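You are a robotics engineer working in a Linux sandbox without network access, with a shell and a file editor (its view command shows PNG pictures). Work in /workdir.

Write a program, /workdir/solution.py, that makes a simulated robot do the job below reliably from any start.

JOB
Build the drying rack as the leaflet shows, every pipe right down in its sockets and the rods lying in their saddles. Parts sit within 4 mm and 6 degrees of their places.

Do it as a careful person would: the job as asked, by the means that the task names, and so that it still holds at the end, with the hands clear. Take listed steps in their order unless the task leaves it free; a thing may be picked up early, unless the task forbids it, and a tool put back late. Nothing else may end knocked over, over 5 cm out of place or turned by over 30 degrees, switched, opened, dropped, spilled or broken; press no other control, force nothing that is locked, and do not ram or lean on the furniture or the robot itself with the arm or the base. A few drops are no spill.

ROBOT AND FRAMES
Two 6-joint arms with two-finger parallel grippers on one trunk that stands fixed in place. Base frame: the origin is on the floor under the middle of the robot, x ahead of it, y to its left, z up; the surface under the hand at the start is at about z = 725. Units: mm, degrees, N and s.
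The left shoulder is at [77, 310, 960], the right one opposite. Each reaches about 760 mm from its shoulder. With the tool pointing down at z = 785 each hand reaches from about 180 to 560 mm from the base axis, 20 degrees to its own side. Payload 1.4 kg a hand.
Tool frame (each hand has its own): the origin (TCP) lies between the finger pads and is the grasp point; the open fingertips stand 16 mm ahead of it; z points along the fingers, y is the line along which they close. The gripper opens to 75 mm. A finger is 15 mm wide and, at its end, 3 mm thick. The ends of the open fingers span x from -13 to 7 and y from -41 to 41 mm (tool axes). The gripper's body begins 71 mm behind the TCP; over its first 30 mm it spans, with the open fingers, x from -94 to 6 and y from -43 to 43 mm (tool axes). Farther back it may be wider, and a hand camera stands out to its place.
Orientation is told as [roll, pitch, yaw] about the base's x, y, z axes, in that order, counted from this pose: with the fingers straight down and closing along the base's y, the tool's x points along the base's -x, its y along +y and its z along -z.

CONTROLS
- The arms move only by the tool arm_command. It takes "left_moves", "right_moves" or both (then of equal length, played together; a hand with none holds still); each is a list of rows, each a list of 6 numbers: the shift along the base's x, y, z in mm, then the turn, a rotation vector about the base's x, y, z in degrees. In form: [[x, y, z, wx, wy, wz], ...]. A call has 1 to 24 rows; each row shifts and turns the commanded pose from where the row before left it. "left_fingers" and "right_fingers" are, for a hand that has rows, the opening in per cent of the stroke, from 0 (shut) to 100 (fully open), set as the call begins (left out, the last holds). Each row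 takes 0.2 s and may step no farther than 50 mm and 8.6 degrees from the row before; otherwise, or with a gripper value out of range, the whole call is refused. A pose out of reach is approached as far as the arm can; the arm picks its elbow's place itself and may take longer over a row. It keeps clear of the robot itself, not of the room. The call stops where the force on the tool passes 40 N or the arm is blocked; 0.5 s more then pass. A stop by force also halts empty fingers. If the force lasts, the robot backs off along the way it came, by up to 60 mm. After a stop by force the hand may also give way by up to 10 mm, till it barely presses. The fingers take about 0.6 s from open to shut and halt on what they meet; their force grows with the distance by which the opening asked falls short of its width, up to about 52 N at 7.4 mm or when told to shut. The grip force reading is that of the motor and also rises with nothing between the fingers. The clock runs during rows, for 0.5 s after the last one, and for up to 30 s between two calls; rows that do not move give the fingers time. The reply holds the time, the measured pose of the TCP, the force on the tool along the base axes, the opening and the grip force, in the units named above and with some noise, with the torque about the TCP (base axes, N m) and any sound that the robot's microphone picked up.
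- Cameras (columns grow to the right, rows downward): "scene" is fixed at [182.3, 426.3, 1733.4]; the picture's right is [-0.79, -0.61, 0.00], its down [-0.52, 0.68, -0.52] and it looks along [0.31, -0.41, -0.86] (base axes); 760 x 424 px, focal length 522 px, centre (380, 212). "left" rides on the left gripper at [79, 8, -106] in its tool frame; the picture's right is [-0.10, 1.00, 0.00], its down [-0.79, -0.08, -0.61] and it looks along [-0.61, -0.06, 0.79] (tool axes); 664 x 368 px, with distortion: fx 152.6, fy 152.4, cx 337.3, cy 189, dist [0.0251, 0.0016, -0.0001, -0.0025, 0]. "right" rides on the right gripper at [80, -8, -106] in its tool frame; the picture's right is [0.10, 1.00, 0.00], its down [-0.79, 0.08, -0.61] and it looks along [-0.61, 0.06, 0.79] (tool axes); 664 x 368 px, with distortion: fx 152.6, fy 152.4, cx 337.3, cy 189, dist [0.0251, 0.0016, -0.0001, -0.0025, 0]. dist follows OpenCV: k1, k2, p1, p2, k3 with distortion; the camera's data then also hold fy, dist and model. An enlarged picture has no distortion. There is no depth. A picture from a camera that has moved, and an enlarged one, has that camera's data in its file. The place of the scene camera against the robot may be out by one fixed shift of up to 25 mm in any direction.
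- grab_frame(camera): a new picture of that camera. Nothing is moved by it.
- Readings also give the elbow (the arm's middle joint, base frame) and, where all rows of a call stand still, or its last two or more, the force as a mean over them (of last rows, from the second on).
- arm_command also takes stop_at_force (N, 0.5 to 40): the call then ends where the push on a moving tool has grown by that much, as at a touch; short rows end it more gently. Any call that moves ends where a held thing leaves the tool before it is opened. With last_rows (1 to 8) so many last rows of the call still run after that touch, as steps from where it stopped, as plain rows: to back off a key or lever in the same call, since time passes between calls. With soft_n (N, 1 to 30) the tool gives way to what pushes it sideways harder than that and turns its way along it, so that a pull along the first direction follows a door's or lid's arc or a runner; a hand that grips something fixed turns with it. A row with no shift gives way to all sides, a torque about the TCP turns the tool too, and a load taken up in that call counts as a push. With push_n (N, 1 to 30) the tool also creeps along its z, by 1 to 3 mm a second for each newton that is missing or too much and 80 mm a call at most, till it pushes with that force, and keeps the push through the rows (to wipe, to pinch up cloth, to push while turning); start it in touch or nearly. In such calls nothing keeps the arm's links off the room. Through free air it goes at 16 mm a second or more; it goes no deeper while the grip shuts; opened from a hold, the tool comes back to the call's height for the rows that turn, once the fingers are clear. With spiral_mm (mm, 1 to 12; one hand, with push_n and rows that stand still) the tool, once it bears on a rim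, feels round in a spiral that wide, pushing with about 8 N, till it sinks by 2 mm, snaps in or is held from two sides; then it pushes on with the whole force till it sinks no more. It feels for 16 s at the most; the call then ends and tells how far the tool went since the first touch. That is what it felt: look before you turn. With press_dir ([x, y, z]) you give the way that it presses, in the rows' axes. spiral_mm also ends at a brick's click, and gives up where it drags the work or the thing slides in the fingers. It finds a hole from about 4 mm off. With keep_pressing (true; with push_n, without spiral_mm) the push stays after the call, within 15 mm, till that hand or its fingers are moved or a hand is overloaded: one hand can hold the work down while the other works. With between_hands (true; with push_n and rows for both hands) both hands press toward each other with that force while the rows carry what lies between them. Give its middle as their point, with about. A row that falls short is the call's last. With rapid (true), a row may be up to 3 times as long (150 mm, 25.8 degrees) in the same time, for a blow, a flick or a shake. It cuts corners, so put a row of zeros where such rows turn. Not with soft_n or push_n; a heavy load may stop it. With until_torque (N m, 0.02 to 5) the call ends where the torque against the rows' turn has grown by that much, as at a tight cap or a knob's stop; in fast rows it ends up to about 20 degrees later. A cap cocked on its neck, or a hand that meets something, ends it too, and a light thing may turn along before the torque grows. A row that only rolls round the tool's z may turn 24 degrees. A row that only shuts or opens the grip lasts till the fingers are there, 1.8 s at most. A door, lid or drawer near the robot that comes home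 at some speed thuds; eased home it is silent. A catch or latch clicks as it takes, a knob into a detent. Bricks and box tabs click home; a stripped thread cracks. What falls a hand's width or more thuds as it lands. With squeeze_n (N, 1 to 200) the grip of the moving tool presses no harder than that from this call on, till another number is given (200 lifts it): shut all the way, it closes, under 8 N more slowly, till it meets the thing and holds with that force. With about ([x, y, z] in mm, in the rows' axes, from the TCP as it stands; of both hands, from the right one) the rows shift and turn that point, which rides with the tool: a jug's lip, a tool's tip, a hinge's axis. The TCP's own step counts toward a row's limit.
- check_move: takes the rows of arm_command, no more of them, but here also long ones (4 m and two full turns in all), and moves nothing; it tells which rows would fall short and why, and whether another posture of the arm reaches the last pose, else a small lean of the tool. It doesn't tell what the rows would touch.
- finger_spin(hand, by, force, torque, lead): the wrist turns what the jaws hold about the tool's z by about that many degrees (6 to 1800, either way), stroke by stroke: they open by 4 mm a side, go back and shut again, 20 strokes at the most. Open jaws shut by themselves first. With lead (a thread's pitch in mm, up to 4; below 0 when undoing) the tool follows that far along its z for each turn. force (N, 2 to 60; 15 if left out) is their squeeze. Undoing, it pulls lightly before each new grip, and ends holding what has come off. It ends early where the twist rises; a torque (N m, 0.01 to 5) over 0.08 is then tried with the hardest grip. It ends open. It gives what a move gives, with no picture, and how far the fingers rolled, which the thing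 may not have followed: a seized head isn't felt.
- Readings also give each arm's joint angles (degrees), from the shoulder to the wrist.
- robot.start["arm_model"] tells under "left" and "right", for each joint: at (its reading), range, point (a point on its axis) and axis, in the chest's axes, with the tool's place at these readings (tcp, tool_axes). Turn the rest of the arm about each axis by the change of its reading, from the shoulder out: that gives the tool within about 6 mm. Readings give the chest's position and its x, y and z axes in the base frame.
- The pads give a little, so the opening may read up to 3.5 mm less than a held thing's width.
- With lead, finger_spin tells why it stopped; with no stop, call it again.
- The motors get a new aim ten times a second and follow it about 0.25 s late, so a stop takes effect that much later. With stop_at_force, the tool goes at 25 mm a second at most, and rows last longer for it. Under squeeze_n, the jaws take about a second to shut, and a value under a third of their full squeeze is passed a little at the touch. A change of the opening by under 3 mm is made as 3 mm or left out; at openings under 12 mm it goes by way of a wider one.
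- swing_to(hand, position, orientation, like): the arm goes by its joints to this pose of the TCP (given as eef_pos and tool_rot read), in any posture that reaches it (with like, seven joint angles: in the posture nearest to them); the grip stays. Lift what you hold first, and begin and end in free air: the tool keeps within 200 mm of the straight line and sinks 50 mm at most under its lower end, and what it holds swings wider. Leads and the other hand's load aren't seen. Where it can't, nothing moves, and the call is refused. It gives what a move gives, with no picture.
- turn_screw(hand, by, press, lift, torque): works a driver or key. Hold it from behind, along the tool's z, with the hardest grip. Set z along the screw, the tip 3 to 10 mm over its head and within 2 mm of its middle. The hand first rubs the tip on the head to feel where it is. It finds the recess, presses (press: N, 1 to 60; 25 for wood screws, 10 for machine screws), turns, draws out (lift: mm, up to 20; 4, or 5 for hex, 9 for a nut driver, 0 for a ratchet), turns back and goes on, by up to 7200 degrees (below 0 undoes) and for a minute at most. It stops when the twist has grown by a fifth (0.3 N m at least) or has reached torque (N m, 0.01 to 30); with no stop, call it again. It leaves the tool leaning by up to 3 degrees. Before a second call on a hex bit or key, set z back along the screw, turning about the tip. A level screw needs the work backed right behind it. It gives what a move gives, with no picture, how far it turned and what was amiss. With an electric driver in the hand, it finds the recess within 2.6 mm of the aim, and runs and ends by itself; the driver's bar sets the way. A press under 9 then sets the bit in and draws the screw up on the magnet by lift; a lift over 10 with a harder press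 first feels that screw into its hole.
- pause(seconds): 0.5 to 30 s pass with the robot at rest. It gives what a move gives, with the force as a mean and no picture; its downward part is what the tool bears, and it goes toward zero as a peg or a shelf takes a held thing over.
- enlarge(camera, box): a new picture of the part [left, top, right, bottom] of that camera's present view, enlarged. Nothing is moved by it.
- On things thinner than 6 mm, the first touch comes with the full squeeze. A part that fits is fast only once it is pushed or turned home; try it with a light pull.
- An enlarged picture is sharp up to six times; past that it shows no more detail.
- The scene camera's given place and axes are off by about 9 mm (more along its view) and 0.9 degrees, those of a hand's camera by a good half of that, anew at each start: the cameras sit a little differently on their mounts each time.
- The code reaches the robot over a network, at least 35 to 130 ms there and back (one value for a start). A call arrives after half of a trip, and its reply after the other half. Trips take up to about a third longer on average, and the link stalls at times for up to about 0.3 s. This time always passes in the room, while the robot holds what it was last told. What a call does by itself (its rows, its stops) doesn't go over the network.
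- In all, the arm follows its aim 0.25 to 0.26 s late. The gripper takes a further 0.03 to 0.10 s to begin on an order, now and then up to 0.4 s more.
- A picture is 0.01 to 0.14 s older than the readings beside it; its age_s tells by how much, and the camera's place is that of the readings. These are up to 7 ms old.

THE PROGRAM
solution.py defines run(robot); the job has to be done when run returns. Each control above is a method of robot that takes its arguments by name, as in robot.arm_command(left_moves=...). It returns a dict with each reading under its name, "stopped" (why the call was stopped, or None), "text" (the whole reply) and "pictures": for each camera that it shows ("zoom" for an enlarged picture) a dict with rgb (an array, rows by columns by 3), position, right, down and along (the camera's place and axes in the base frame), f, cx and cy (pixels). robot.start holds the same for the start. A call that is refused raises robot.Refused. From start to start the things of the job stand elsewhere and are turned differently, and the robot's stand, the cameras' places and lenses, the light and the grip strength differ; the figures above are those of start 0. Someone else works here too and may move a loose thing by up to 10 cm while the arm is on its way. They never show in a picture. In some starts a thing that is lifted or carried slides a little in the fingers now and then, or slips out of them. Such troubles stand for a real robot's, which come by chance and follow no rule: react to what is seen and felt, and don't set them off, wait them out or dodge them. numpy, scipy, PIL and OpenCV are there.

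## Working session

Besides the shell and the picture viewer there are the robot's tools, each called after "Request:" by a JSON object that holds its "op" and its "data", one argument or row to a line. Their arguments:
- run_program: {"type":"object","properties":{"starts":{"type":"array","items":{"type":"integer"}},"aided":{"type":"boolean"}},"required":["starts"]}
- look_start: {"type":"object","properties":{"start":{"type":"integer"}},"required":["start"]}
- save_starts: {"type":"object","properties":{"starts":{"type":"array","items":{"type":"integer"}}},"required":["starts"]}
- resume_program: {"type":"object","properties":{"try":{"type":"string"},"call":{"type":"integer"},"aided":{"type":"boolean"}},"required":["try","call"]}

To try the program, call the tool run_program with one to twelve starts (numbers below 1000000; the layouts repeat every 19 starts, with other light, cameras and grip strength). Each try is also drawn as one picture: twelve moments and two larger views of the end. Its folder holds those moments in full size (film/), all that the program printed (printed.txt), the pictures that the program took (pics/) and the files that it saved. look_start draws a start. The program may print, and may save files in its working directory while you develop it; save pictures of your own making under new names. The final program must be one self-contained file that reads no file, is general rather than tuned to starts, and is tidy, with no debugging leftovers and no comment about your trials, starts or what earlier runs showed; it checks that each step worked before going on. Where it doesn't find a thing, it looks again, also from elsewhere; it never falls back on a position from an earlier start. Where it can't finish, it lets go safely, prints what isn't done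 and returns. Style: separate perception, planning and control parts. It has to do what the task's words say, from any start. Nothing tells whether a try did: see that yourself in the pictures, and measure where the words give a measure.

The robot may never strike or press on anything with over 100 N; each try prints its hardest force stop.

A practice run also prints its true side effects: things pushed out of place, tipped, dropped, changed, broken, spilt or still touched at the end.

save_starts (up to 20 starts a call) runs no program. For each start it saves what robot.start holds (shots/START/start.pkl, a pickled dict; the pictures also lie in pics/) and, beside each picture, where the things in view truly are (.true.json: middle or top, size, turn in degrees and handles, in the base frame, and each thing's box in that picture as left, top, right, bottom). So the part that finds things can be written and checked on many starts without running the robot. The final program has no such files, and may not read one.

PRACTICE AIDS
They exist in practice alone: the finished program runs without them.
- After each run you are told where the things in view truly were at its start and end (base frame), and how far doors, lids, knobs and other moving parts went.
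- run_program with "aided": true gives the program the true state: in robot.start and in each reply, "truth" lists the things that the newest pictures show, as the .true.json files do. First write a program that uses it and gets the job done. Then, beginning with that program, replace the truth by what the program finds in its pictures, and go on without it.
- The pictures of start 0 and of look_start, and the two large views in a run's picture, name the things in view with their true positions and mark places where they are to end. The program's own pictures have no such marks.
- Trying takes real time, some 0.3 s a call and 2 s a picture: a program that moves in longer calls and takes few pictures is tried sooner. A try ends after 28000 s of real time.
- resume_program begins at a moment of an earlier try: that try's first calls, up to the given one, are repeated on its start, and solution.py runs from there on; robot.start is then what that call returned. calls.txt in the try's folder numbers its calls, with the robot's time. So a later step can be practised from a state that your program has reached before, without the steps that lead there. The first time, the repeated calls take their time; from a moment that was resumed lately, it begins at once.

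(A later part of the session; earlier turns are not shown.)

```bash
cd /workdir && cat src/c_parts.py src/e_vision.py
```

```text
# ======================================================================================
# The kit and the gripper.  Every loose part has its origin in its middle and z along the
# cylinder by which it is gripped; a rail's x points up, toward its saddles.
# ======================================================================================

TABLE = 725.0
BOARD = 20.0                      # thickness of the base board, on which the long pipes bottom out
SOCKET = 20.0                     # depth of every socket
CORNER_X, CORNER_Y = 120.0, 80.0  # the base's sockets, from its middle
PIPE_R, BORE_R, HUB_R, ROD_R, CAP_R = 10.65, 7.7, 14.58, 7.0, 10.4
RAIL_AXIS = 22.0                  # height of a rail's bar over its feet
SADDLE_Y, SADDLE_UP = 40.0, 21.0  # a seated rod's axis, from the middle of a rail's bar
LEVEL = pose(R=np.array([EZ, EY, -EX]).T)   # lays a part's z along x, with its own x up


# Colours, as ranges of the brightness against the picture's white and of the logarithm of red over blue.
WHITE, GREY = ((0.55, 9), (-0.45, 0.45)), ((0.05, 0.7), (-0.8, 0.4))
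WOOD, TEAL = ((0.2, 9), (0.35, 9)), ((0, 9), (-9, 0))


class Rest:
    """A stable pose over the table, and the turn about the vertical after which it repeats. It is bare if the part
    lies on the table itself; holder is the shape of what else holds it so, if that comes with the part."""

    def __init__(self, T, period, bare=True, holder=None):
        self.T, self.period, self.bare, self.holder = T, period, bare, holder


class Kind:
    """A sort of part. colours are those of its middle and of any end caps; its first rest is the one in which the kit is
    laid out; spots are the places along z to grip it at, and twins the turns after which it looks the same.
    merit is what a fit must reach to tell such a part from other things; a plain shape needs more."""

    def __init__(self, name, shape, colours, radius, half, rests, spots, spins):
        self.name, self.shape, self.colours, self.radius, self.half = name, shape, colours, radius, half
        self.rests, self.spots, self.spins = rests, spots, spins
        self.merit = 0.54 if len(shape.solids) == 1 else 0.44
        self.twins = np.array([pose(R=rot(EZ * spin * DEG) @ rot(EX * flip)) for flip in (0, np.pi)
                               for spin in (range(0, 360, 10) if spins else [0])])
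        tubes = [s for s in shape.solids if isinstance(s, Tube)]
        self.balls = np.array([(*p, s.radius, 10) for s in tubes for p in np.linspace(s.a, s.b, int(s.length / 14) + 2)])


def pipe_kind(name, length, colour):
    h = length / 2
    shape = Shape(Tube((0, 0, -h), (0, 0, h), PIPE_R, bores=(BORE_R, BORE_R), bright=colour is WHITE))
    rests = [Rest(pose((0, 0, h + 12)), 0, False), Rest(pose((0, 0, h)), 0), Rest(shifted(LEVEL, EZ * PIPE_R), np.pi)]
    return Kind(name, shape, [colour], PIPE_R, h, rests, (h - 14, h - 22, h - 32, 0), True)


def rail_kind(name, tee):
    solids = [Tube((0, 0, -53.3), (0, 0, 53.3), PIPE_R, (False, False), bright=tee)]
    for s in (-1, 1):
        z = s * CORNER_Y
        solids.append(Tube((0, 0, z), (0, 0, s * 53.3), 13.25, (False, True), bright=tee))
        if tee:
            solids.append(Tube((-RAIL_AXIS, 0, z), (RAIL_AXIS, 0, z), HUB_R, bores=(11, 11), bright=1))
        else:
            solids += [Tube((-RAIL_AXIS, 0, z), (0, 0, z), HUB_R, (True, False), (11, 0)), Ball((0, 0, z), 15)]
        for wall in (s * SADDLE_Y - 11.1, s * SADDLE_Y + 8.7):
            solids.append(Box((11, -7.3, wall), (28, 7.3, wall + 2.4)))
    on_side = shifted(LEVEL @ pose(R=rot(EZ * np.pi / 2)), EZ * HUB_R)
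    rests = [Rest(shifted(LEVEL, EZ * RAIL_AXIS), np.pi), Rest(on_side, 2 * np.pi)]
    return Kind(name, Shape(*solids), [WHITE if tee else GREY], PIPE_R, CORNER_Y + HUB_R, rests, (0, 15), False)


def rod_kind():
    solids = [Tube((0, 0, -131), (0, 0, 131), ROD_R, (False, False), bright=2)]
    for s in (-1, 1):
        solids += [Tube((0, 0, s * 131), (0, 0, s * 138.5), CAP_R),
                   Tube((0, 0, s * 138.5), (0, 0, s * 142), 7.6, (False, True), sides=False)]
    cradle = Shape(Box((-23, -22, -76), (-16, 22, 76)), *[Box((-23, -22, z - 7), (2, 22, z + 7)) for z in (-62, 62)])
    rests = [Rest(shifted(LEVEL, EZ * 23), np.pi, False, cradle), Rest(shifted(LEVEL, EZ * CAP_R), np.pi)]
    return Kind("rod", Shape(*solids), [WOOD, TEAL], ROD_R, 142.0, rests, (0, 20, 35, 90), True)


def base_shape():
    solids = [Box((-149.2, -109.2, 0), (149.2, 109.2, BOARD))]
    for x in (-CORNER_X, CORNER_X):
        for y in (-CORNER_Y, CORNER_Y):
            solids += [Tube((x, y, BOARD), (x, y, 23.3), 25.05, (False, True), sides=False, bright=1),
                       Tube((x, y, 23.3), (x, y, BOARD + SOCKET), HUB_R, (False, True), (0, 10.8), bright=1)]
    return Shape(*solids)


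LONG, SHORT = pipe_kind("long pipe", 115, WHITE), pipe_kind("short pipe", 85, GREY)
TEE, ELBOW, ROD = rail_kind("tee rail", 1), rail_kind("elbow rail", 0), rod_kind()
KIT = {LONG: 4, SHORT: 4, TEE: 2, ELBOW: 2, ROD: 4}
BASE = base_shape()
# The block on whose pegs the pipes come: each pipe's kind and pose, the block alone, with the pipes, and its pegs.
PEGS = [(kind, pose((x, y, 12 + kind.half))) for kind, xs in ((LONG, (30, 90)), (SHORT, (-90, -30)))
        for x in xs for y in (-28, 28)]
BLOCK = Shape(Box((-114.7, -49.7, 0), (114.7, 49.7, 12)))
FULL_BLOCK = Shape(*BLOCK.solids, *[Tube(T[:3, 3] - EZ * kind.half, T[:3, 3] + EZ * kind.half, PIPE_R, bores=(0, BORE_R),
                                         bright=kind is LONG) for kind, T in PEGS])
PEG_ROWS = Shape(*[Tube(T[:3, 3] - EZ * kind.half, T[:3, 3] - EZ * (kind.half - 22), 7) for kind, T in PEGS])
TRUNK = Shape(Box((-200, -400, 0), (125, 400, 930)))
# Kept out of: the low wall by the table's right end, and the leaning leaflet and the stores behind the kit.
WALL = Shape(Box((-400, -400, 0), (1200, 0, 1180)))
BACK = Shape(Hull([(x, y, TABLE + z) for x, z in ((0, 0), (170, 260), (500, 260), (500, 0)) for y in (-900, 900)]))
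WORK_AREA = np.array([(150, -700), (800, 700)])

STROKE = 75.0


def finger_outline(width):
    """The fingers' silhouette as the hand's own camera sees it, in the tool frame."""
    corners = [(-40.7, 0, -30), (-24.2, 0, -3), (-7.8, 0, 17.9), (4.7, 0, 17.9), (4.7, 2.5, 17.9), (5.5, 7, -11),
               (5.5, 21.1, -45)]
    return Shape(*[Outline([(x, s * (width / 2 + y + 0.43), z) for x, y, z in corners], (0, s * (width / 2 + 3), -15))
                   for s in (-1, 1)])


def gripper_shape(width, with_camera):
    """What of the gripper hides things from a camera."""
    tip = [(-8, 0, 18), (5, 0, 18), (5, 3, 18), (-29, 0, -11), (6, 0, -11), (6, 7, -11), (-29, 7, -11)]
    root = tip[3:] + [(6, 0, -72), (6, 27, -58), (6, 27, -72), (-62, 0, -72), (-62, 27, -72)]
    solids = [Hull([(x, s * (width / 2 + y), z) for x, y, z in piece]) for s in (-1, 1) for piece in (tip, root)]
    solids += [Box((-94, -45, -101), (6, 45, -63)), Tube((-43, 0, -100), (-43, 0, -200), 33)]
    return Shape(*solids, *[Ball((86, 0, -115), 22), Tube((0, 0, -120), (80, 0, -120), 8)] * with_camera)


def arm_shape(joints):
    """The links between the joints' points."""
    return Shape(*[Tube(a, b, 34) for a, b in zip(joints[1:4], joints[2:5])], *[Ball(p, 46) for p in joints[1:5]])


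def gripper_balls(width, side):
    """Balls [x, y, z, radius, room wanted] that fill the fingers, the body and the camera, in the tool frame."""
    rows = [(16, (-6.5, -1.5, 3.5), 1.8), (8, (-13, -5, 3), 2.3), (-2, (-21, -9, 2.5), 3.0), (-14, (-27, -13, 1), 4.3),
            (-30, (-33, -17, -2), 7.5), (-50, (-42, -24, -6), 11.5)]
    balls = [(x, s * (width / 2 + r), z, r, 2.5 + r / 2) for z, xs, r in rows for x in xs for s in (-1, 1)]
    balls += [(x, y, -84, 19, 12) for x in (-76, -44, -12) for y in (-27, 0, 27)]
    balls += [(x, y, z, 8, 12) for x in (-87, -1) for y in (-38, 38) for z in (-74, -94)]
    balls += [(-43, 0, z, 36, 12) for z in (-125, -160, -195)]
    lens = 8 if side == "left" else -8
    balls += [(86, lens, -115, 19, 10), (60, lens * 0.7, -120, 9, 10), (38, lens * 0.4, -122, 9, 10), (16, 0, -125, 9, 10)]
    return np.array(balls, float)


class Place:
    """Where a part belongs, in the base's frame: its pose, the points at which it enters what carries it,
    the places of those carriers (None is the base), and how deep it goes in."""

    def __init__(self, kind, T, mouths, carriers, depth):
        self.kind, self.T, self.mouths, self.carriers, self.depth = kind, T, np.array(mouths, float), carriers, depth
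        self.part, self.home = None, T

    def holds(self, T):
        """Whether a part at T sits in this place, as nearly as a picture can tell."""
        miss = difference(T, self.home)
        tilt = turn_between(T[:3, 2], self.home[:3, 2]) if self.kind.spins else miss[3:]
        return bool(np.abs(miss[:3]).max() < 4.5 and np.linalg.norm(tilt) < 5 * DEG)


def rack_steps():
    """The leaflet's steps, each a list of places."""
    xs, ys = (-CORNER_X, CORNER_X), (-CORNER_Y, CORNER_Y)
    steps, floor, rails = [], BOARD, {x: None for x in xs}
    for pipe, rail in ((LONG, TEE), (SHORT, ELBOW)):
        top = floor + 2 * pipe.half
        bar = top - SOCKET + RAIL_AXIS
        pipes = {(x, y): Place(pipe, pose((x, y, floor + pipe.half)), [(x, y, floor + SOCKET)], [rails[x]], SOCKET)
                 for x in xs for y in ys}
        rails = {x: Place(rail, flat_pose(x, 0, bar, np.pi / 2) @ LEVEL, [(x, y, top) for y in ys],
                          [pipes[x, y] for y in ys], SOCKET) for x in xs}
        rods = [Place(ROD, shifted(LEVEL, (0, y, bar + SADDLE_UP)), [(x, y, bar + 28) for x in xs], list(rails.values()), 14)
                for y in (-SADDLE_Y, SADDLE_Y)]
        steps += [list(pipes.values()), list(rails.values()), rods]
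        floor = bar + RAIL_AXIS - SOCKET
    return steps


# ======================================================================================
# Perception 1: fitting the edges of known shapes to a picture.
# ======================================================================================

class Picture:
    """An undistorted picture with its gradients, and per edge direction the distance to the nearest edge."""

    def __init__(self, data):
        self.rgb, self.f = data["rgb"], data["f"]
        self.centre = np.array([data["cx"], data["cy"]]) - 0.5
        self.read = camera_pose(data)
        self.size = np.array(self.rgb.shape[1::-1])
        self.level = level = (self.rgb.astype(np.float32) + 6) / np.float32(np.percentile(self.rgb[::4, ::4], 98) + 6)
        self.light = cv2.GaussianBlur(level * level, (0, 0), 1.0)
        self.gx, self.gy = gradients(self.light)
        self.tone = cv2.GaussianBlur(15 * np.sqrt(level), (0, 0), 1.0)

    def project(self, V):
        """Pixels of points given in the camera's frame."""
        return self.f * V[..., :2] / np.maximum(V[..., 2:], 5) + self.centre

    def edge_points(self):
        """The pixels on edges, and for each the angle of the direction in which the picture brightens."""
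        gx, gy = gradients(self.tone)
        xx, yy, xy = (gx * gx).sum(2), (gy * gy).sum(2), (gx * gy).sum(2)
        angle, size = 0.5 * np.arctan2(2 * xy, xx - yy), np.sqrt(xx + yy)
        angle += np.pi * (gx.sum(2) * np.cos(angle) + gy.sum(2) * np.sin(angle) < 0)
        dx, dy = [(400 * size * f(angle)).astype(np.int16) for f in (np.cos, np.sin)]
        floor = 400 * max(0.13, 3.2 * float(np.median(size[::3, ::3])))
        rows, cols = np.nonzero(cv2.Canny(dx, dy, floor, 1.6 * floor, L2gradient=True))
        return np.c_[cols, rows], angle[rows, cols]

    def maps(self):
        return edge_maps(*self.edge_points, self.size)

    def edge_distance(self, uv, normal_angle, bright):
        """Distance in pixels from each point to an edge of its direction; NaN outside the picture."""
        px = np.rint(uv).astype(int)
        u, v = np.clip(px[..., 0], 0, self.size[0] - 1), np.clip(px[..., 1], 0, self.size[1] - 1)
        distance = np.minimum(self.maps[map_index(normal_angle, bright), v, u] * np.float32(0.25),
                              self.maps[map_index(normal_angle, False), v, u] * np.float32(0.25) + 1)
        return np.where((u == px[..., 0]) & (v == px[..., 1]), distance, np.nan)

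    def nearest_edge(self, uv, normal, bright, reach):
        """Offset along the normal to the best edge within reach, and that edge's quality from 0 to 1."""
        k = np.arange(-reach - 3, reach + 3.1, 0.5)
        X = (uv[:, None] + k[None, :, None] * normal[:, None]).astype(np.float32)
        gx, gy, light = [cv2.remap(g, X[..., 0], X[..., 1], cv2.INTER_CUBIC, borderMode=cv2.BORDER_REPLICATE)
                         for g in (self.gx, self.gy, self.light)]
        nx, ny = normal[:, 0, None, None], normal[:, 1, None, None]
        across, sideways = gx * nx + gy * ny, np.linalg.norm(gx * ny - gy * nx, axis=2)
        size = np.linalg.norm(across, axis=2)
        here, before, after = size[:, 6:-6], size[:, 5:-7], size[:, 7:-5]
        shading = np.maximum((across[:, 6:-6] * (across[:, :-12] + across[:, 12:])).sum(2) / (2 * here + 1e-9), 0)
        contrast = np.maximum(here - shading, 0) * 3.75 / np.maximum(light[:, 6:-6].mean(2), 1e-3) ** 0.75
        peak = (here >= before) & (here > after) & (sideways[:, 6:-6] < 0.45 * here) & (contrast > 0.09)
        quality = peak * np.where((across[:, 6:-6].sum(2) > 0) | ~bright[:, None], 1, 0.6) * contrast / (contrast + 0.2)
        k = k[6:-6]
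        best = np.arange(len(uv)), (quality * np.exp(-0.5 * (k / (0.7 * reach)) ** 2)).argmax(1)
        bend = np.minimum(before[best] - 2 * here[best] + after[best], -1e-9)
        return k[best[1]] + np.clip(0.25 * (before[best] - after[best]) / bend, -0.5, 0.5), quality[best]


def edge_maps(pixels, angles, size):
    """Quarter pixels to the nearest edge. Maps 0..15: edges that brighten toward that direction; 16..23: either way."""
    maps = []
    for k in range(16):
        near = pixels[np.abs(wrap(angles - k * np.pi / 8)) < 20 * DEG]
        blank = np.ones(size[::-1], np.uint8)
        blank[near[:, 1], near[:, 0]] = 0
        maps.append(np.minimum(cv2.distanceTransform(blank, cv2.DIST_L2, 3) * 4, 255).astype(np.uint8))
    return np.array(maps + [np.minimum(maps[k], maps[k + 8]) for k in range(8)])


def map_index(normal_angle, bright):
    k = np.rint(normal_angle * 8 / np.pi).astype(int) % 16
    return np.where(bright, k, 16 + k % 8)


def gradients(image):
    return cv2.Sobel(image, -1, 1, 0, scale=0.125), cv2.Sobel(image, -1, 0, 1, scale=0.125)


def camera_pose(data):
    return pose(data["position"], orthonormal(np.array([data["right"], data["down"], data["along"]]).T))


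def spread(shift, turn_deg):
    """The square root of a covariance of nudges, from standard deviations (scalars or one per axis)."""
    s = np.r_[np.ones(3) * shift, np.ones(3) * turn_deg * DEG]
    return np.diag(s)[:, s > 0]


def about(root, lever):
    """The same spread where its turns go about a point at lever from the frame's origin."""
    return np.vstack([root[:3] - cross(root[3:].T, np.tile(lever, (root.shape[1], 1))).T, root[3:]])


def root_of(cov):
    values, vectors = np.linalg.eigh(cov)
    keep = values > 1e-11
    return vectors[:, keep] * np.sqrt(values[keep])


class Fit:
    """Finds the pose T of a shape in a picture's camera frame.

    guess and root are the prior: a pose and the square root of the covariance of its nudges. blockers lists
    (shape, pose in the camera's frame, margin). score tells what share of the count of visible edge samples was
    matched; weakest is that share among the edges along the shape's length or among the others, whichever is less.
    """

    def __init__(self, picture, shape, guess, root, blockers=()):
        self.picture, self.shape, self.guess, self.root, self.blockers = picture, shape, guess, root, blockers
        self.T, self.z, self.score, self.weakest, self.count = guess, np.zeros(root.shape[1]), 0.0, 0.0, 0
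        self.info, self.pull, self.share = np.zeros((6, 6)), np.zeros(6), 0.0

    def visible(self, rows, border):
        """Those rows whose points lie in the picture, widened by border, and behind no blocker."""
        uv = self.picture.project(rows[:, :3])
        rows = rows[(uv > -border).all(1) & (uv < self.picture.size - 1 + border).all(1) & (rows[:, 2] > 25)]
        for shape, W, margin in self.blockers:
            if len(rows):
                back = inv(W)
                rows = rows[~shape.hides(back[:3, 3], apply(back, rows[:, :3]), margin)]
        return rows

    def good(self, least=0.4):
        return self.count >= 25 and self.score >= least and self.weakest >= least / 2

    def merit(self):
        return 0.75 * self.score + 0.25 * self.weakest

    def shows(self, kind, share=1.0):
        """Whether this is a part of that kind; the clearer its shape, the more shade is allowed. share lowers the bar."""
        return (self.good(0.38) and self.share > 0.35 and self.merit() > share * kind.merit
                and self.coloured_like(kind, np.clip((self.merit() - kind.merit) / 0.12, 0, 1)))

    def coloured_like(self, kind, slack=0.0):
        facing = unit(inv(self.T)[:3, 3] * (1, 1, 0))
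        patches = [(np.linspace(0.05, 0.7, 10), kind.radius), (np.linspace(0.945, 0.965, 3), CAP_R)]
        for ((dark, light), (blue, red)), (along, radius) in zip(kind.colours, patches):
            skin = apply(self.T, np.r_[-along, along][:, None] * EZ * kind.half + facing * radius)
            u, v = np.rint(self.picture.project(self.visible(skin, -1))).astype(int).T
            rgb = self.picture.level[v, u]
            brightness, hue = rgb.mean(1), np.log(rgb[:, 0] / rgb[:, 2])
            right = (dark * (1 - 0.5 * slack) < brightness) & (brightness < light)
            right &= (blue - 0.2 * slack < hue) & (hue < red + 0.2 * slack)
            if right.sum() <= 0.6 * len(rgb):
                return False
        return True

    def samples(self, T, border=-3, spacing=5.0):
        """Visible edge samples: points from the shape's origin in camera axes, tangents, normals, brightness;
        and what share of all its samples they are."""
        pic, eye = self.picture, inv(T)[:3, 3]
        e = self.shape.edges(eye, np.clip(spacing * np.linalg.norm(eye) / pic.f, 1.5, 6))
        E = np.hstack([apply(T, e[:, :3]), e[:, 3:6] @ T[:3, :3].T, e[:, 6:9] @ T[:3, :3].T, e[:, 9:]])
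        E = self.visible(E, border)
        uv = pic.project(E[:, :3])
        tangent = unit(pic.project(E[:, :3] + 0.1 * E[:, 3:6]) - uv)
        normal = np.c_[-tangent[:, 1], tangent[:, 0]]
        normal *= np.where(((pic.project(E[:, :3] + 0.1 * E[:, 6:9]) - uv) * normal).sum(1) < 0, -1, 1)[:, None]
        return E[:, :3] - T[:3, 3], E[:, 3:6], normal, E[:, 9], len(E) / max(len(e), 1)

    def refine(self, z, reaches):
        """Gauss-Newton on the distances to nearby edges, from the prior's coordinates z."""
        pic = self.picture
        for reach in reaches:
            T = nudged(self.guess, self.root @ z)
            P, tangent, normal, bright, share = self.samples(T)
            if len(P) < 10:
                return dict(T=T, z=z, score=0.0, weakest=0.0, count=0, share=0.0)
            V = P + T[:3, 3]
            soft = np.where(bright > 1, 1.7, 1.0)
            gap, quality = pic.nearest_edge(pic.project(V) + normal * (soft[:, None] - 1), normal, bright > 0, reach)
            slope = np.c_[normal, -(normal * V[:, :2]).sum(1) / V[:, 2]] * (pic.f / V[:, 2:])
            full = np.hstack([slope, cross(P, slope)])
            J, step = full @ self.root, np.zeros(len(z))
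            for width in reach * np.array([1.0, 0.7, 0.5, 0.45, 0.45]):
                weight = quality / (1 + ((gap - J @ step) / width / soft) ** 2) ** 2 / ((0.3 * reach + 0.6) * soft) ** 2
                step = np.linalg.solve(J.T @ (J * weight[:, None]) + np.eye(len(z)), J.T @ (weight * gap) - z)
            z = z + step
        hit = np.minimum(quality / 0.5, 1) * np.exp(-0.5 * ((gap - J @ step) / (0.8 * soft)) ** 2)
        along = np.abs(tangent @ T[:3, self.shape.length_axis]) > 0.9
        weakest = min([hit.mean()] + [hit[group].mean() for group in (along, ~along) if group.sum() >= 12])
        return dict(T=nudged(self.guess, self.root @ z), z=z, score=float(hit.mean()), weakest=weakest, count=len(hit),
                    share=share, info=full.T @ (full * weight[:, None]), pull=full.T @ (weight * (gap - J @ step)))

    def candidates(self, count):
        """Distinct well-matching values of z, by an annealed random search over the prior."""
        pic, rng = self.picture, np.random.default_rng(0)
        P, _, normal, bright, _ = self.samples(self.guess, border=25)
        if len(P) < 10:
            return []
        pick = rng.permutation(len(P))[:140]
        P, bright, angle = P[pick], bright[pick] > 0, np.arctan2(normal[pick, 1], normal[pick, 0])

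        def pixels(Z):
            X = Z @ self.root.T
            turned = cross(X[:, None, 3:], P[None])
            return pic.project(P + turned + 0.5 * cross(X[:, None, 3:], turned) + self.guess[:3, 3] + X[:, None, :3])

        def cost(Z, width):
            d = pic.edge_distance(pixels(Z), angle, bright)
            miss = np.where(np.isnan(d), 0.7, np.minimum(d / width, 1)).mean(1)
            return miss + 0.003 * (Z * Z).sum(1)

        n = len(self.z)
        moves = (pixels(np.eye(n) * 0.1) - pixels(np.zeros((1, n)))).reshape(n, -1) * 10 / np.sqrt(len(P))
        axes, sizes, _ = np.linalg.svd(moves, full_matrices=False)
        width = float(np.clip(sizes[0] / 3, 4, 30))
        Z = rng.normal(size=(int(np.clip(sizes[0] * 70, 300, 2500)), n)) * 1.3 * np.where(sizes > width, 1, 0.6) @ axes.T
        while True:
            Z = Z[np.argsort(cost(Z, width))]
            best = []
            while len(Z) and len(best) < 12:
                best.append(Z[0])
                Z = Z[np.linalg.norm((Z - Z[0]) @ axes * sizes, axis=1) > max(0.7 * width, 3)]
            Z = np.array(best)
            if width <= 2.5:
                return list(Z[:count])
            width = max(width * 0.7, 2.5)
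            for scale in (0.5, 0.25):
                noise = rng.normal(size=(len(Z), 25, n)) * np.minimum(scale * width / np.maximum(sizes, 1e-6), 0.6)
                noise[:, 0] = 0
                tried = Z[:, None] + noise @ axes.T
                Z = tried[np.arange(len(Z)), cost(tried.reshape(-1, n), width).reshape(len(Z), -1).argmin(1)]

    def slid_along(self, z):
        """Values of z at which the shape is slid along its length, so that its ends may match as well as its sides."""
        T = nudged(self.guess, self.root @ z)
        P, _, normal, bright, _ = self.samples(T)
        step = np.linalg.lstsq(self.root, np.r_[T[:3, self.shape.length_axis], 0, 0, 0], rcond=1e-4)[0]
        if len(P) < 10 or not step.any():
            return []
        shifts = np.linspace(-4, 4, 33) / max(np.linalg.norm(step), 0.12)
        uv = self.picture.project(P + T[:3, 3] + shifts[:, None, None] * (self.root @ step)[:3])
        distances = self.picture.edge_distance(uv, np.arctan2(normal[:, 1], normal[:, 0]), bright > 0)
        return [z + step * shifts[np.nan_to_num(np.minimum(distances, 3), nan=2).mean(1).argmin()]]

    def solve(self):
        """Tries the guess first, and searches the whole prior if that does not fit well enough."""
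        best = self.refine(self.z, (6, 4, 2.5, 2))
        if best["score"] < 0.62 or best["weakest"] < 0.4:
            found = [best] + [self.refine(z, (4, 2.5)) for z in self.candidates(4) + self.slid_along(best["z"])]
            most = max(f["count"] for f in found) + 1
            best = max(found, key=lambda f: (0.75 * f["score"] + 0.25 * f["weakest"]) * (f["count"] / most) ** 0.3
                       - 0.002 * f["z"] @ f["z"])
            best = self.refine(best["z"], (3, 2, 2))
        self.__dict__.update(best)
        return self


@functools.cache
def template(shape, direction):
    """A sample of the edges that a shape shows toward a direction."""
    rows = shape.edges(unit(np.array(direction) + 0.01) * 600, 3.0)
    return rows[np.linspace(0, len(rows) - 1, int(np.clip(len(rows) / 4, 60, 140))).astype(int)]


class Sweep:
    """A picture's edges cast onto a level plane, over which a shape can be slid and turned cheaply."""

    PITCH, LOW, SIZE = 2.0, np.array([-120.0, -960.0]), np.array([640, 1000])

    def __init__(self, picture, camera, height, tolerance):
        self.picture, self.camera, self.height = picture, camera, height
        uv, angle = picture.edge_points
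        normal = np.c_[np.cos(angle), np.sin(angle), 0 * angle] @ camera[:3, :3].T
        rays = np.c_[uv - picture.centre, np.full(len(uv), picture.f)] @ camera[:3, :3].T
        down = unit(rays)[:, 2] < -0.3
        at, angle = self.cast(camera[:3, 3] + rays[down], cross(normal[down], camera[:3, 2]), normal[down])
        inside = (at >= 0).all(1) & (at < self.SIZE).all(1)
        self.miss = np.minimum(edge_maps(at[inside], angle[inside], self.SIZE) * np.float32(25 * self.PITCH / tolerance), 100)
        self.miss = self.miss.astype(np.uint8)
        self.miss[:, ~self.shown(np.stack(np.meshgrid(*map(np.arange, self.SIZE)), -1))] = 70

    def mask(self, blockers):
        """Ignores the edges of these things, each a shape, its pose in the camera's frame and a margin."""
        cells = np.stack(np.meshgrid(*[np.arange(0.5, n, 2) for n in self.SIZE]), -1)
        shown, hidden = self.shown(cells), np.zeros(cells.shape[:2], bool)
        V = apply(inv(self.camera), self.point(cells[shown]))
        hidden[shown] = np.any([shape.hides(inv(T)[:3, 3], apply(inv(T), V), margin + 2) for shape, T, margin in blockers], 0)
        self.miss[:, hidden.repeat(2, 0).repeat(2, 1)] = 70

    def point(self, cell):
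        xy = self.LOW + cell * self.PITCH
        return np.concatenate([xy, np.full(xy.shape[:-1] + (1,), self.height)], -1)

    def shown(self, cells):
        V = apply(inv(self.camera), self.point(cells))
        return (np.abs(self.picture.project(V) - self.picture.size / 2) < self.picture.size / 2 - 2).all(-1) & (V[..., 2] > 5)

    def cast(self, P, tangent, inward):
        """The cells behind edge points, as seen from the camera, and the angles of the edges' normals there."""
        eye = self.camera[:3, 3]
        at, along, across = [eye[:2] + (X - eye)[:, :2] * (self.height - eye[2]) / (X - eye)[:, 2:]
                             for X in (P, P + 0.1 * tangent, P + 0.1 * inward)]
        along, across = unit(along - at), across - at
        across -= along * (along * across).sum(1, keepdims=True)
        return np.rint((at - self.LOW) / self.PITCH).astype(int), np.arctan2(across[:, 1], across[:, 0])

    def poses(self, shape, rest, period, area, count):
        """The best-matching distinct poses of a shape that is turned like rest and then by up to period about the
        vertical, with its origin in the area (low and high corner)."""
        extent = np.abs(apply(pose(R=rest[:3, :3]), shape.corners)).max(0)
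        turns = [rot(EZ * yaw) @ rest[:3, :3] for yaw in np.arange(0, period + 1e-6, 8 / extent[:2].max())]
        half = int(np.clip(4 * (self.camera[2, 3] - self.height) / extent[2], 24, 70) / self.PITCH / 2) * 2
        slides = np.stack(np.meshgrid(*[np.arange(-half, half, 2)] * 2), -1).reshape(-1, 2)
        low, high = [(np.array(corner) - self.LOW) // self.PITCH for corner in area]
        found = []
        for cell in itertools.product(*[np.arange(a + half, b + half, 2 * half, dtype=int) for a, b in zip(low, high)]):
            if self.shown(cell + slides[::7]).any():
                centre, scores = self.point(np.array(cell)), []
                for R in turns:
                    E = template(shape, tuple(np.rint(unit((self.camera[:3, 3] - centre) @ R) * 5)))
                    at, angle = self.cast(centre + E[:, :3] @ R.T, E[:, 3:6] @ R.T, E[:, 6:9] @ R.T)
                    index = (map_index(angle, E[:, 9] > 0) * self.SIZE[1] + at[:, 1]) * self.SIZE[0] + at[:, 0]
                    scores.append(self.miss.take(index[:, None] + slides @ (1, self.SIZE[0]), mode="clip").sum(0) / len(E))
                found.append(np.c_[np.min(scores, 0), self.point(cell + slides), np.argmin(scores, 0)])
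        found, poses = np.vstack(found + [np.zeros((0, 5))]), []
        found = found[np.argsort(found[:, 0])]
        while len(found) and len(poses) < count and found[0, 0] < 62:
            poses.append(pose(found[0, 1:4], turns[int(found[0, 4])]))
            found = found[shape.box.distance(apply(inv(poses[-1]), found[:, 1:4]) * 1.5) > 6]
        return poses
```

```bash
cd /workdir && cat tmp/dig.sh; grep -n "PRINT\|INSERT\|PICK" runs/023_start226/log.txt | cut -c1-150 | head -40
```

```text
#!/bin/bash
# dig.sh RUN from to : log without fits/pulses
awk -v a=${2:-0} -v b=${3:-99999} '{n=substr($1,2)+0} n>=a&&n<=b' /workdir/runs/$1/log.txt | grep -vE "${4:-^\[[0-9]+ [0-9]+s\]    v[0-9]+ [lrs] |pulse|felt|trim|dipped|pressed}" | sed -E 's/ +/ /g' | cut -c1-${W:-170}
118:[28 84s] PICK left long pipe#10 [565.9 334.2 794.5] lean 60 grip [27.7 -0.  18.8] 
125:[41 110s] INSERT left long pipe [-120.    80.    77.5] [649.2 -30.1 802.5]
151:[66 145s] PICK left long pipe#12 [629.4 332.4 794.6] lean 50 grip [-3.  0.  1.] 
159:[77 163s] INSERT left long pipe [-120.   -80.    77.5] [696.7 122.2 802.5]
178:[95 188s] PICK left long pipe#9 [568.6 276.7 794.6] lean 10 grip [-7.4 -0.  26.1] 
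186:[109 212s] INSERT left long pipe [120.   80.   77.5] [420.2  39.6 802.5]
205:[127 239s] PICK left long pipe#11 [628.4 276.3 794.5] lean 30 grip [ 9.8 -0.  23.1] 
215:[140 259s] INSERT left long pipe [120.  -80.   77.5] [466.8 192.8 802.5]
236:[160 287s] PICK left tee rail#21 [528.3 521.1 746.2] lean 20 grip [-3. -0.  1.] 
244:[173 310s] INSERT left tee rail [120.   0. 137.] [443.1 116.3 862. ]
272:[194 340s] PICK left tee rail#21 [443.2 116.3 862.3] lean 44 grip [-3.  0.  1.] seated
280:[207 360s] INSERT left tee rail [-120.    0.  137.] [672.7  46.  862. ]
323:[237 404s] PRINT Trouble: a joint could not be seen.
361:[250 435s] PRINT Trouble: the long pipe does not sit right.
599:[322 653s] PRINT Trouble: no long pipe can be found and reached.
808:[381 827s] PRINT Trouble: no long pipe can be found and reached.
1056:[468 1068s] PRINT Trouble: no long pipe can be found and reached.
1218:[515 1218s] PICK left long pipe#24 [512.5 166.2 768.8] lean 12 grip [-3. -0.  8.] 
1227:[528 1244s] PRINT Trouble: no clear way.
1252:[536 1283s] PRINT Trouble: no clear way.
1281:[545 1308s] PRINT Trouble: no clear way.
1303:[552 1334s] PRINT Trouble: no clear way.
1324:[559 1360s] PRINT Trouble: no clear way.
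1345:[566 1385s] PRINT Trouble: no clear way.
1367:[573 1412s] PRINT Trouble: no clear way.
1388:[580 1438s] PRINT Trouble: no clear way.
1410:[587 1466s] PRINT Trouble: no clear way.
1431:[594 1492s] PRINT Trouble: no clear way.
1453:[601 1519s] PRINT Trouble: no clear way.
1474:[608 1545s] PRINT Trouble: no clear way.
```

```bash
cd /workdir && sed -n 272,365p runs/023_start226/log.txt | sed -E 's/ +/ /g' | cut -c1-170; cat tmp/mont.py
```

```text
[194 340s] PICK left tee rail#21 [443.2 116.3 862.3] lean 44 grip [-3. 0. 1.] seated
[197 348s] felt [0.36 0.84 0.86 0.94 0.61 0.62]
[198 348s] v57 l f226 tee rail#21 s0.66 w0.65 n217 sh0.88 z1.9 d[ 0.8 -2.6 -0.1 -0.3 -0.1 0. ]
[200 349s] v58 l f226 tee rail#21 s0.60 w0.56 n249 sh0.95 z2.4 d[ 1.1 1.3 0. -0.1 -0.1 0.1]
[201 351s] trim 1.0 -> 1.0 in 0
[202 353s] EASEUP 35
[207 360s] v59 l f241 tee rail#21 s0.67 w0.65 n212 sh0.73 z1.0 d[ 0.2 0.3 -0.2 0. 0.8 0.3]
[207 360s] picked w 19.9 [-3.2 0. 0.6]
[207 360s] INSERT left tee rail [-120. 0. 137.] [672.7 46. 862. ]
[210 367s] felt [0.4 1.35 1.55 1.39 0.75 0.54]
[211 367s] v60 l f218 base s0.79 w0.77 n99 sh0.37 z2.5 d[ 0.7 -3.8 0.4 -0.4 -0. -0.1]
[211 367s] v60 l f218 long pipe#12 s0.80 w0.80 n34 sh0.35 z0.6 d[ 0. -0.4 -0.1 0. -0.2 -0. ]
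[211 367s] v60 l f218 long pipe#10 s0.83 w0.83 n22 sh0.32 z0.7 d[ 0.6 -0.1 -0.1 -0. -0.1 0. ]
[211 367s] v60 l f218 tee rail#21 s0.63 w0.59 n190 sh0.74 z0.2 d[-0. 0.1 0.1 -0. 0. 0. ]
[213 369s] v61 l f218 base s0.74 w0.73 n89 sh0.34 z2.4 d[ 1.6 1.7 0.9 0.1 -0.1 0.1]
[213 369s] v61 l f218 long pipe#12 s0.82 w0.82 n49 sh0.45 z2.3 d[ 0.6 0.9 0.3 -0.2 -0. 0. ]
[213 369s] v61 l f218 long pipe#10 s0.79 w0.79 n23 sh0.33 z0.9 d[ 0.7 -0.2 -0.1 -0. -0. 0. ]
[213 369s] v61 l f218 tee rail#21 s0.62 w0.57 n191 sh0.73 z0.3 d[ 0. -0. -0. -0. -0. 0.]
[214 371s] pulse [ 0. 0. 0. 0.24 0.36 -0.13] [ 0.07 0.09 -0.11 0.82 0.24 -0.07] [672.7 48.1 886.8] [-0.9, 0.6, -0.5]
[215 372s] pulse [ 0. -0.14 0. -0.41 0.34 -0.18] [-0.07 0.45 -2.84 0.61 0.23 -0.26] [680. 46.9 900.9] [-3.5, 1.8, -1.2]
[216 374s] pulse [ 0. 0.21 0.86 0.66 -0.1 0.21] [ 0. 1.94 0.9 1.64 -0.43 0.33] [669.1 49.8 867.6] [-0.6, -0.5, -1.5]
[217 375s] pulse [ 0. -1. 0. -0.8 0.3 -0.23] [ 0.05 0.08 -0.06 -0.46 0.28 -0.24] [670.9 49.4 868.5] [-0.9, -0.2, -1.8]
[218 377s] pulse [ 0. -1. 0. -0.33 0.19 0. ] [-0. -0.26 0.85 -0.69 0.23 -0.02] [670.9 50.2 867.3] [2.2, -1.0, 0.0]
[219 378s] pulse [ 0. -1. 0. -0.33 -0.04 0. ] [-0.04 -0.12 0.39 -0.47 -0.22 0.07] [671. 49.9 867.2] [1.5, -0.6, 0.4]
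[220 380s] pulse [ 0. -1. 0. -0.22 0.04 0. ] [-0.06 -1.15 1.92 -1.05 -0.07 -0.05] [669.8 51.1 869.4] [1.9, -1.3, -1.9]
[220 380s] trim 2.7 -> 8.1 in 7
[221 380s] v62 l f216 base s0.76 w0.74 n85 sh0.31 z0.6 d[ 0.2 -0.2 0.3 -0.1 -0. 0.1]
[221 380s] v62 l f216 long pipe#12 s0.43 w0.43 n29 sh0.24 z0.9 d[-0.3 -0.3 -0.1 0.1 -0.1 0. ]
[221 380s] v62 l f216 long pipe#12? s0.78 w0.78 n32 sh0.27 z1.1 d[-1.7 0.7 -0.4 -0.6 -2.2 0. ]
[221 380s] v62 l f216 long pipe#10 s0.69 w0.69 n12 sh0.17 z0.6 d[-0.5 0.1 0.1 0. 0. -0. ]
[221 380s] v62 l f216 tee rail#21 s0.63 w0.63 n190 sh0.74 z0.6 d[-0. 0. 0. -0.1 0.1 -0. ]
[223 383s] pulse [ 0. -1. 0. 0.34 -0.17 0.21] [-0.04 -0.65 -0.06 0.31 -0.19 0.12] [672.5 50. 883.3] [2.2, -0.9, -0.2]
[224 384s] pulse [ 0. -0.53 0. 0.07 -0.14 0.11] [ 0.05 -0.11 0.25 -0.24 -0.09 0.05] [672.1 49.2 883.5] [2.5, -1.2, 0.2]
[225 386s] pulse [ 0. -0.52 0. 0.1 0.1 0. ] [-0.03 0.17 -0.37 0.3 0.1 -0.04] [672.6 49.8 883.3] [-1.9, 1.3, -0.8]
[226 387s] pulse [ 0. -0.54 0. 0.13 -0.1 0.09] [-0.14 -0.18 0.29 -0.1 -0.17 -0.04] [672.6 51. 883.6] [-0.8, 0.1, -1.4]
[227 389s] pulse [ 0. -0.49 0. 0. -0.38 0.18] [-0.03 -0.23 0.06 -0.12 -0.47 0.1 ] [672.6 49.8 886. ] [0.9, 0.3, -0.7]
[228 390s] pulse [ 0. -0.29 0. 0. 0. 0.17] [-0.01 -0.22 0.22 -0.11 0.07 0.09] [672.6 50.2 887.3] [0.5, -0.2, -0.3]
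[229 391s] pulse [ 0. -0.17 0. -0.07 -0.13 0.07] [-0.08 0.06 -0.24 -0.11 -0.08 0.09] [673.9 50.5 888.7] [1.3, 0.1, -0.1]
[229 391s] trim 4.5 -> 2.9 in 7
[229 391s] LOWER lean 46 [2.2 0.2 5.3 2.2 0.6 7.3] [-3.2 0. 0.6]
[230 393s] dipped [674.8 50.4 882.6] [-2.4, 1.0, 1.0]
[231 394s] pressed 3 0 [675.8 50.1 881.5] [-0.4, 0.7, 2.8]
[232 397s] pressed 5 10 [676.3 48. 873.3] [-1.0, 0.0, 4.1]
[234 400s] pressed 6 0 [675.8 46.4 872.7] [-2.5, 0.3, 5.3]
[235 403s] pressed 6 10 [676.3 45. 872.4] [-0.2, -0.3, 6.9]
[237 404s] v63 l f215 base s0.80 w0.79 n82 sh0.31 z1.1 d[-0.2 -1.2 0.4 -0.1 0. 0. ]
[237 404s] v63 l f215 long pipe#12 s0.44 w0.14 n83 sh0.67 z2.6 d[ 0.6 0.7 3.3 -2. -0.4 -0.8]
[237 404s] v63 l f215 long pipe#12? s0.81 w0.81 n45 sh0.38 z2.1 d[ 3.5 -2.2 -2. 1.7 3.6 0.1]
[237 404s] v63 l f215 long pipe#10 s0.17 w0.17 n17 sh0.24 z0.9 d[ 0.7 -0.1 -0.1 -0.1 -0.2 0. ]
[237 404s] v63 l f215 tee rail#21 s0.12 w0.05 n177 sh0.69 z0.3 d[-0. 0. 0. -0. 0. 0.]
[237 404s] v63 l f215 tee rail#21? s0.35 w0.34 n184 sh0.74 z1.9 d[ 0.9 0.3 -0.6 6.1 1.4 4.9]
[237 404s] PRINT Trouble: a joint could not be seen.
[237 404s] RECOVER Failed('a joint could not be seen') File "solution.py", line 2110, in insert if miss < 4 and self.lower(arm, joint, rate): ~~~~~~~~~~^^^^^^^^^^^^^^^^^^
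[243 423s] v64 r f304 base s0.73 w0.72 n184 sh0.69 z1.6 d[-1. 4. -0.3 0.5 0.3 0.1]
[243 423s] v64 r f304 block s0.94 w0.91 n27 sh0.79 z0.9 d[-0.3 -0.1 1. 0.1 0. 0. ]
[243 423s] v64 r f304 short pipe#13 s0.76 w0.68 n52 sh0.90 z0.1 d[ 0. 0. -0. -0. -0. -0.]
[243 423s] v64 r f304 short pipe#14 s0.66 w0.54 n43 sh0.74 z0.2 d[ 0.1 0.1 -0.1 -0. -0. -0. ]
[243 423s] v64 r f304 short pipe#15 s0.67 w0.58 n41 sh0.71 z0.4 d[-0.1 0.1 -0. 0. 0. 0. ]
[243 423s] v64 r f304 short pipe#16 s0.54 w0.43 n43 sh0.74 z0.1 d[ 0. 0. 0. -0. -0. -0.]
[243 423s] v64 r f304 short pipe#16? s0.62 w0.59 n45 sh0.78 z2.4 d[-20.9 3.9 -0.6 -0. -0. 0. ]
[243 423s] v64 r f304 tee rail#17 s0.36 w0.34 n123 sh0.79 z0.5 d[-0.3 -0.2 0.6 0. -0. 0. ]
[243 423s] v64 r f304 tee rail#17? s0.36 w0.33 n125 sh0.81 z0.3 d[-0.2 1.3 0.5 0.1 0.1 -0.8]
[243 423s] v64 r f304 rod#18 s0.85 w0.80 n60 sh0.44 z0.6 d[ 0.1 0.3 -0.4 0. 0. 0.1]
[243 423s] v64 r f304 rod#22 s0.77 w0.69 n49 sh0.36 z0.4 d[ 0.1 0.1 -0. 0. 0. 0.1]
[243 423s] v64 r f304 rod#20 s0.83 w0.78 n39 sh0.28 z0.4 d[-0. 0.1 0.4 -0. -0. 0. ]
[244 423s] v65 r f354 base s0.71 w0.71 n189 sh0.71 z0.7 d[ 0.3 0.1 -0.4 -0. 0.1 -0. ]
[244 423s] v65 r f354 long pipe#12 s0.59 w0.53 n56 sh0.82 z1.6 d[ 0.5 -1. 1. 1.1 0.7 0. ]
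[244 423s] v65 r f354 long pipe#12? s0.61 w0.56 n56 sh0.82 z0.7 d[ 0.6 -1.4 1. 0.9 0.7 0. ]
[244 423s] v65 r f354 long pipe#10 s0.85 w0.84 n56 sh0.82 z0.5 d[ 0. -0.3 -0. -0.1 -0.1 -0. ]
[244 423s] v65 r f354 long pipe#11 s0.11 w0.02 n56 sh0.82 z0.5 d[ 0.1 -0.1 -0. 0.1 0.1 0. ]
[244 423s] v65 r f354 long pipe#11? s0.39 w0.29 n68 sh1.00 z3.9 d[ 1.4 1.5 21.3 -3. 2.2 -0. ]
[244 423s] v65 r f354 long pipe#9 s0.86 w0.80 n66 sh0.82 z1.3 d[ 0.4 -0.7 -0. 0.1 0.1 0. ]
[244 423s] SEATED right [True, True, False, True] [-0.5 -1.8 21.2 3.7 -1.1] [-0.1 0.6 1.9 0.1 -0. ]
[245 423s] v66 r f875 base s0.63 w0.56 n102 sh0.17 z0.9 d[-0. 0. -0.2 -0.1 0.1 -0. ]
[245 423s] v66 r f875 long pipe#11 s0.34 w0.24 n158 sh1.00 z1.3 d[ 0.3 0.1 -0.1 -1.2 0.3 0. ]
[245 423s] v66 r f875 long pipe#11? s0.34 w0.26 n158 sh1.00 z1.2 d[-0. -1.1 -0.3 -3. 0.9 0. ]
[245 423s] SEATED right [False] [-0.5 -1.8 21.2 3.6 -1.1]
[246 423s] v67 s f2636 base s0.64 w0.62 n305 sh0.38 z0.8 d[-0.3 0.7 1.1 0.1 0.1 0. ]
[246 423s] v67 s f2636 long pipe#11 s0.06 w0.05 n197 sh0.94 z0.2 d[ 0.1 0.2 -0.3 -0.1 -0.1 0. ]
[246 423s] v67 s f2636 long pipe#11? s0.07 w0.07 n184 sh0.89 z1.5 d[ 0.9 2.9 -5.1 -2.6 1.3 0. ]
[246 423s] SEATED scene [False] [-0.5 -1.8 21.2 3.6 -1.1]
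[248 429s] v68 r f829 base s0.64 w0.62 n103 sh0.15 z2.9 d[-1.6 6. 0.3 0.7 0.2 0.1]
[248 429s] v68 r f829 long pipe#11 s0.13 w0.05 n187 sh1.00 z0.7 d[ 0.2 -0. 0.2 -0.5 -0.1 0. ]
[248 429s] v68 r f829 long pipe#11? s0.24 w0.24 n189 sh1.00 z3.6 d[ 8.5 0.7 8.8 -1.6 -0.6 0.1]
[248 429s] SEATED right [False] [-0.5 -1.8 21.2 3.6 -1.1]
[250 435s] v69 r f772 base s0.78 w0.77 n118 sh0.21 z2.8 d[ 0. 4.8 0.2 0.8 0.4 -0. ]
[250 435s] v69 r f772 long pipe#11 s0.09 w0.05 n174 sh1.00 z0.6 d[ 0. -0.7 0.2 -0.2 -0.2 0. ]
[250 435s] v69 r f772 long pipe#11? s0.08 w0.07 n158 sh0.91 z1.2 d[ 0. 1.2 -1.9 -2.4 -1.6 0.3]
[250 435s] SEATED right [False] [-0.5 -1.8 21.2 3.6 -1.1]
[250 435s] PRINT Trouble: the long pipe does not sit right.
[250 435s] RECOVER Failed('the long pipe does not sit right') File "solution.py", line 2332, in g r=f(self,*a,**k) File "solution.py", line 2267, in recover self.inspect(
[254 440s] v70 r f288 base s0.75 w0.72 n189 sh0.73 z2.5 d[ 1. -2.8 -0.5 0.1 0.3 -0.3]
[254 440s] v70 r f288 block s0.77 w0.77 n14 sh0.41 z1.1 d[-0.4 0.2 0.9 0.1 -0. 0. ]
[254 440s] v70 r f288 long pipe#11 s0.09 w0.03 n68 sh1.00 z0.1 d[-0.1 -0.1 0.2 0.1 0. -0. ]
import sys,numpy as np,cv2
def montage(ims,out,cols=3,w=None):
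    if w: ims=[cv2.resize(i,(w,int(i.shape[0]*w/i.shape[1])),interpolation=cv2.INTER_AREA) for i in ims]
    H=max(i.shape[0] for i in ims);W=max(i.shape[1] for i in ims)
    M=np.zeros((H*((len(ims)+cols-1)//cols),W*cols,3),np.uint8)
    for k,i in enumerate(ims): M[k//cols*H:k//cols*H+i.shape[0],k%cols*W:k%cols*W+i.shape[1]]=i
    cv2.imwrite(out,M[...,::-1])
if __name__=='__main__':
    montage([cv2.imread(f)[...,::-1] for f in sys.argv[4:]],sys.argv[1],int(sys.argv[2]),int(sys.argv[3]) or None)
```

```bash
cd /workdir/runs/023_start226 && python3 ../../tmp/mont.py ../../tmp/m.png 2 0 v062.jpg v063.jpg v064.jpg v065.jpg v068.jpg v069.jpg
```

```text
(no output)
```

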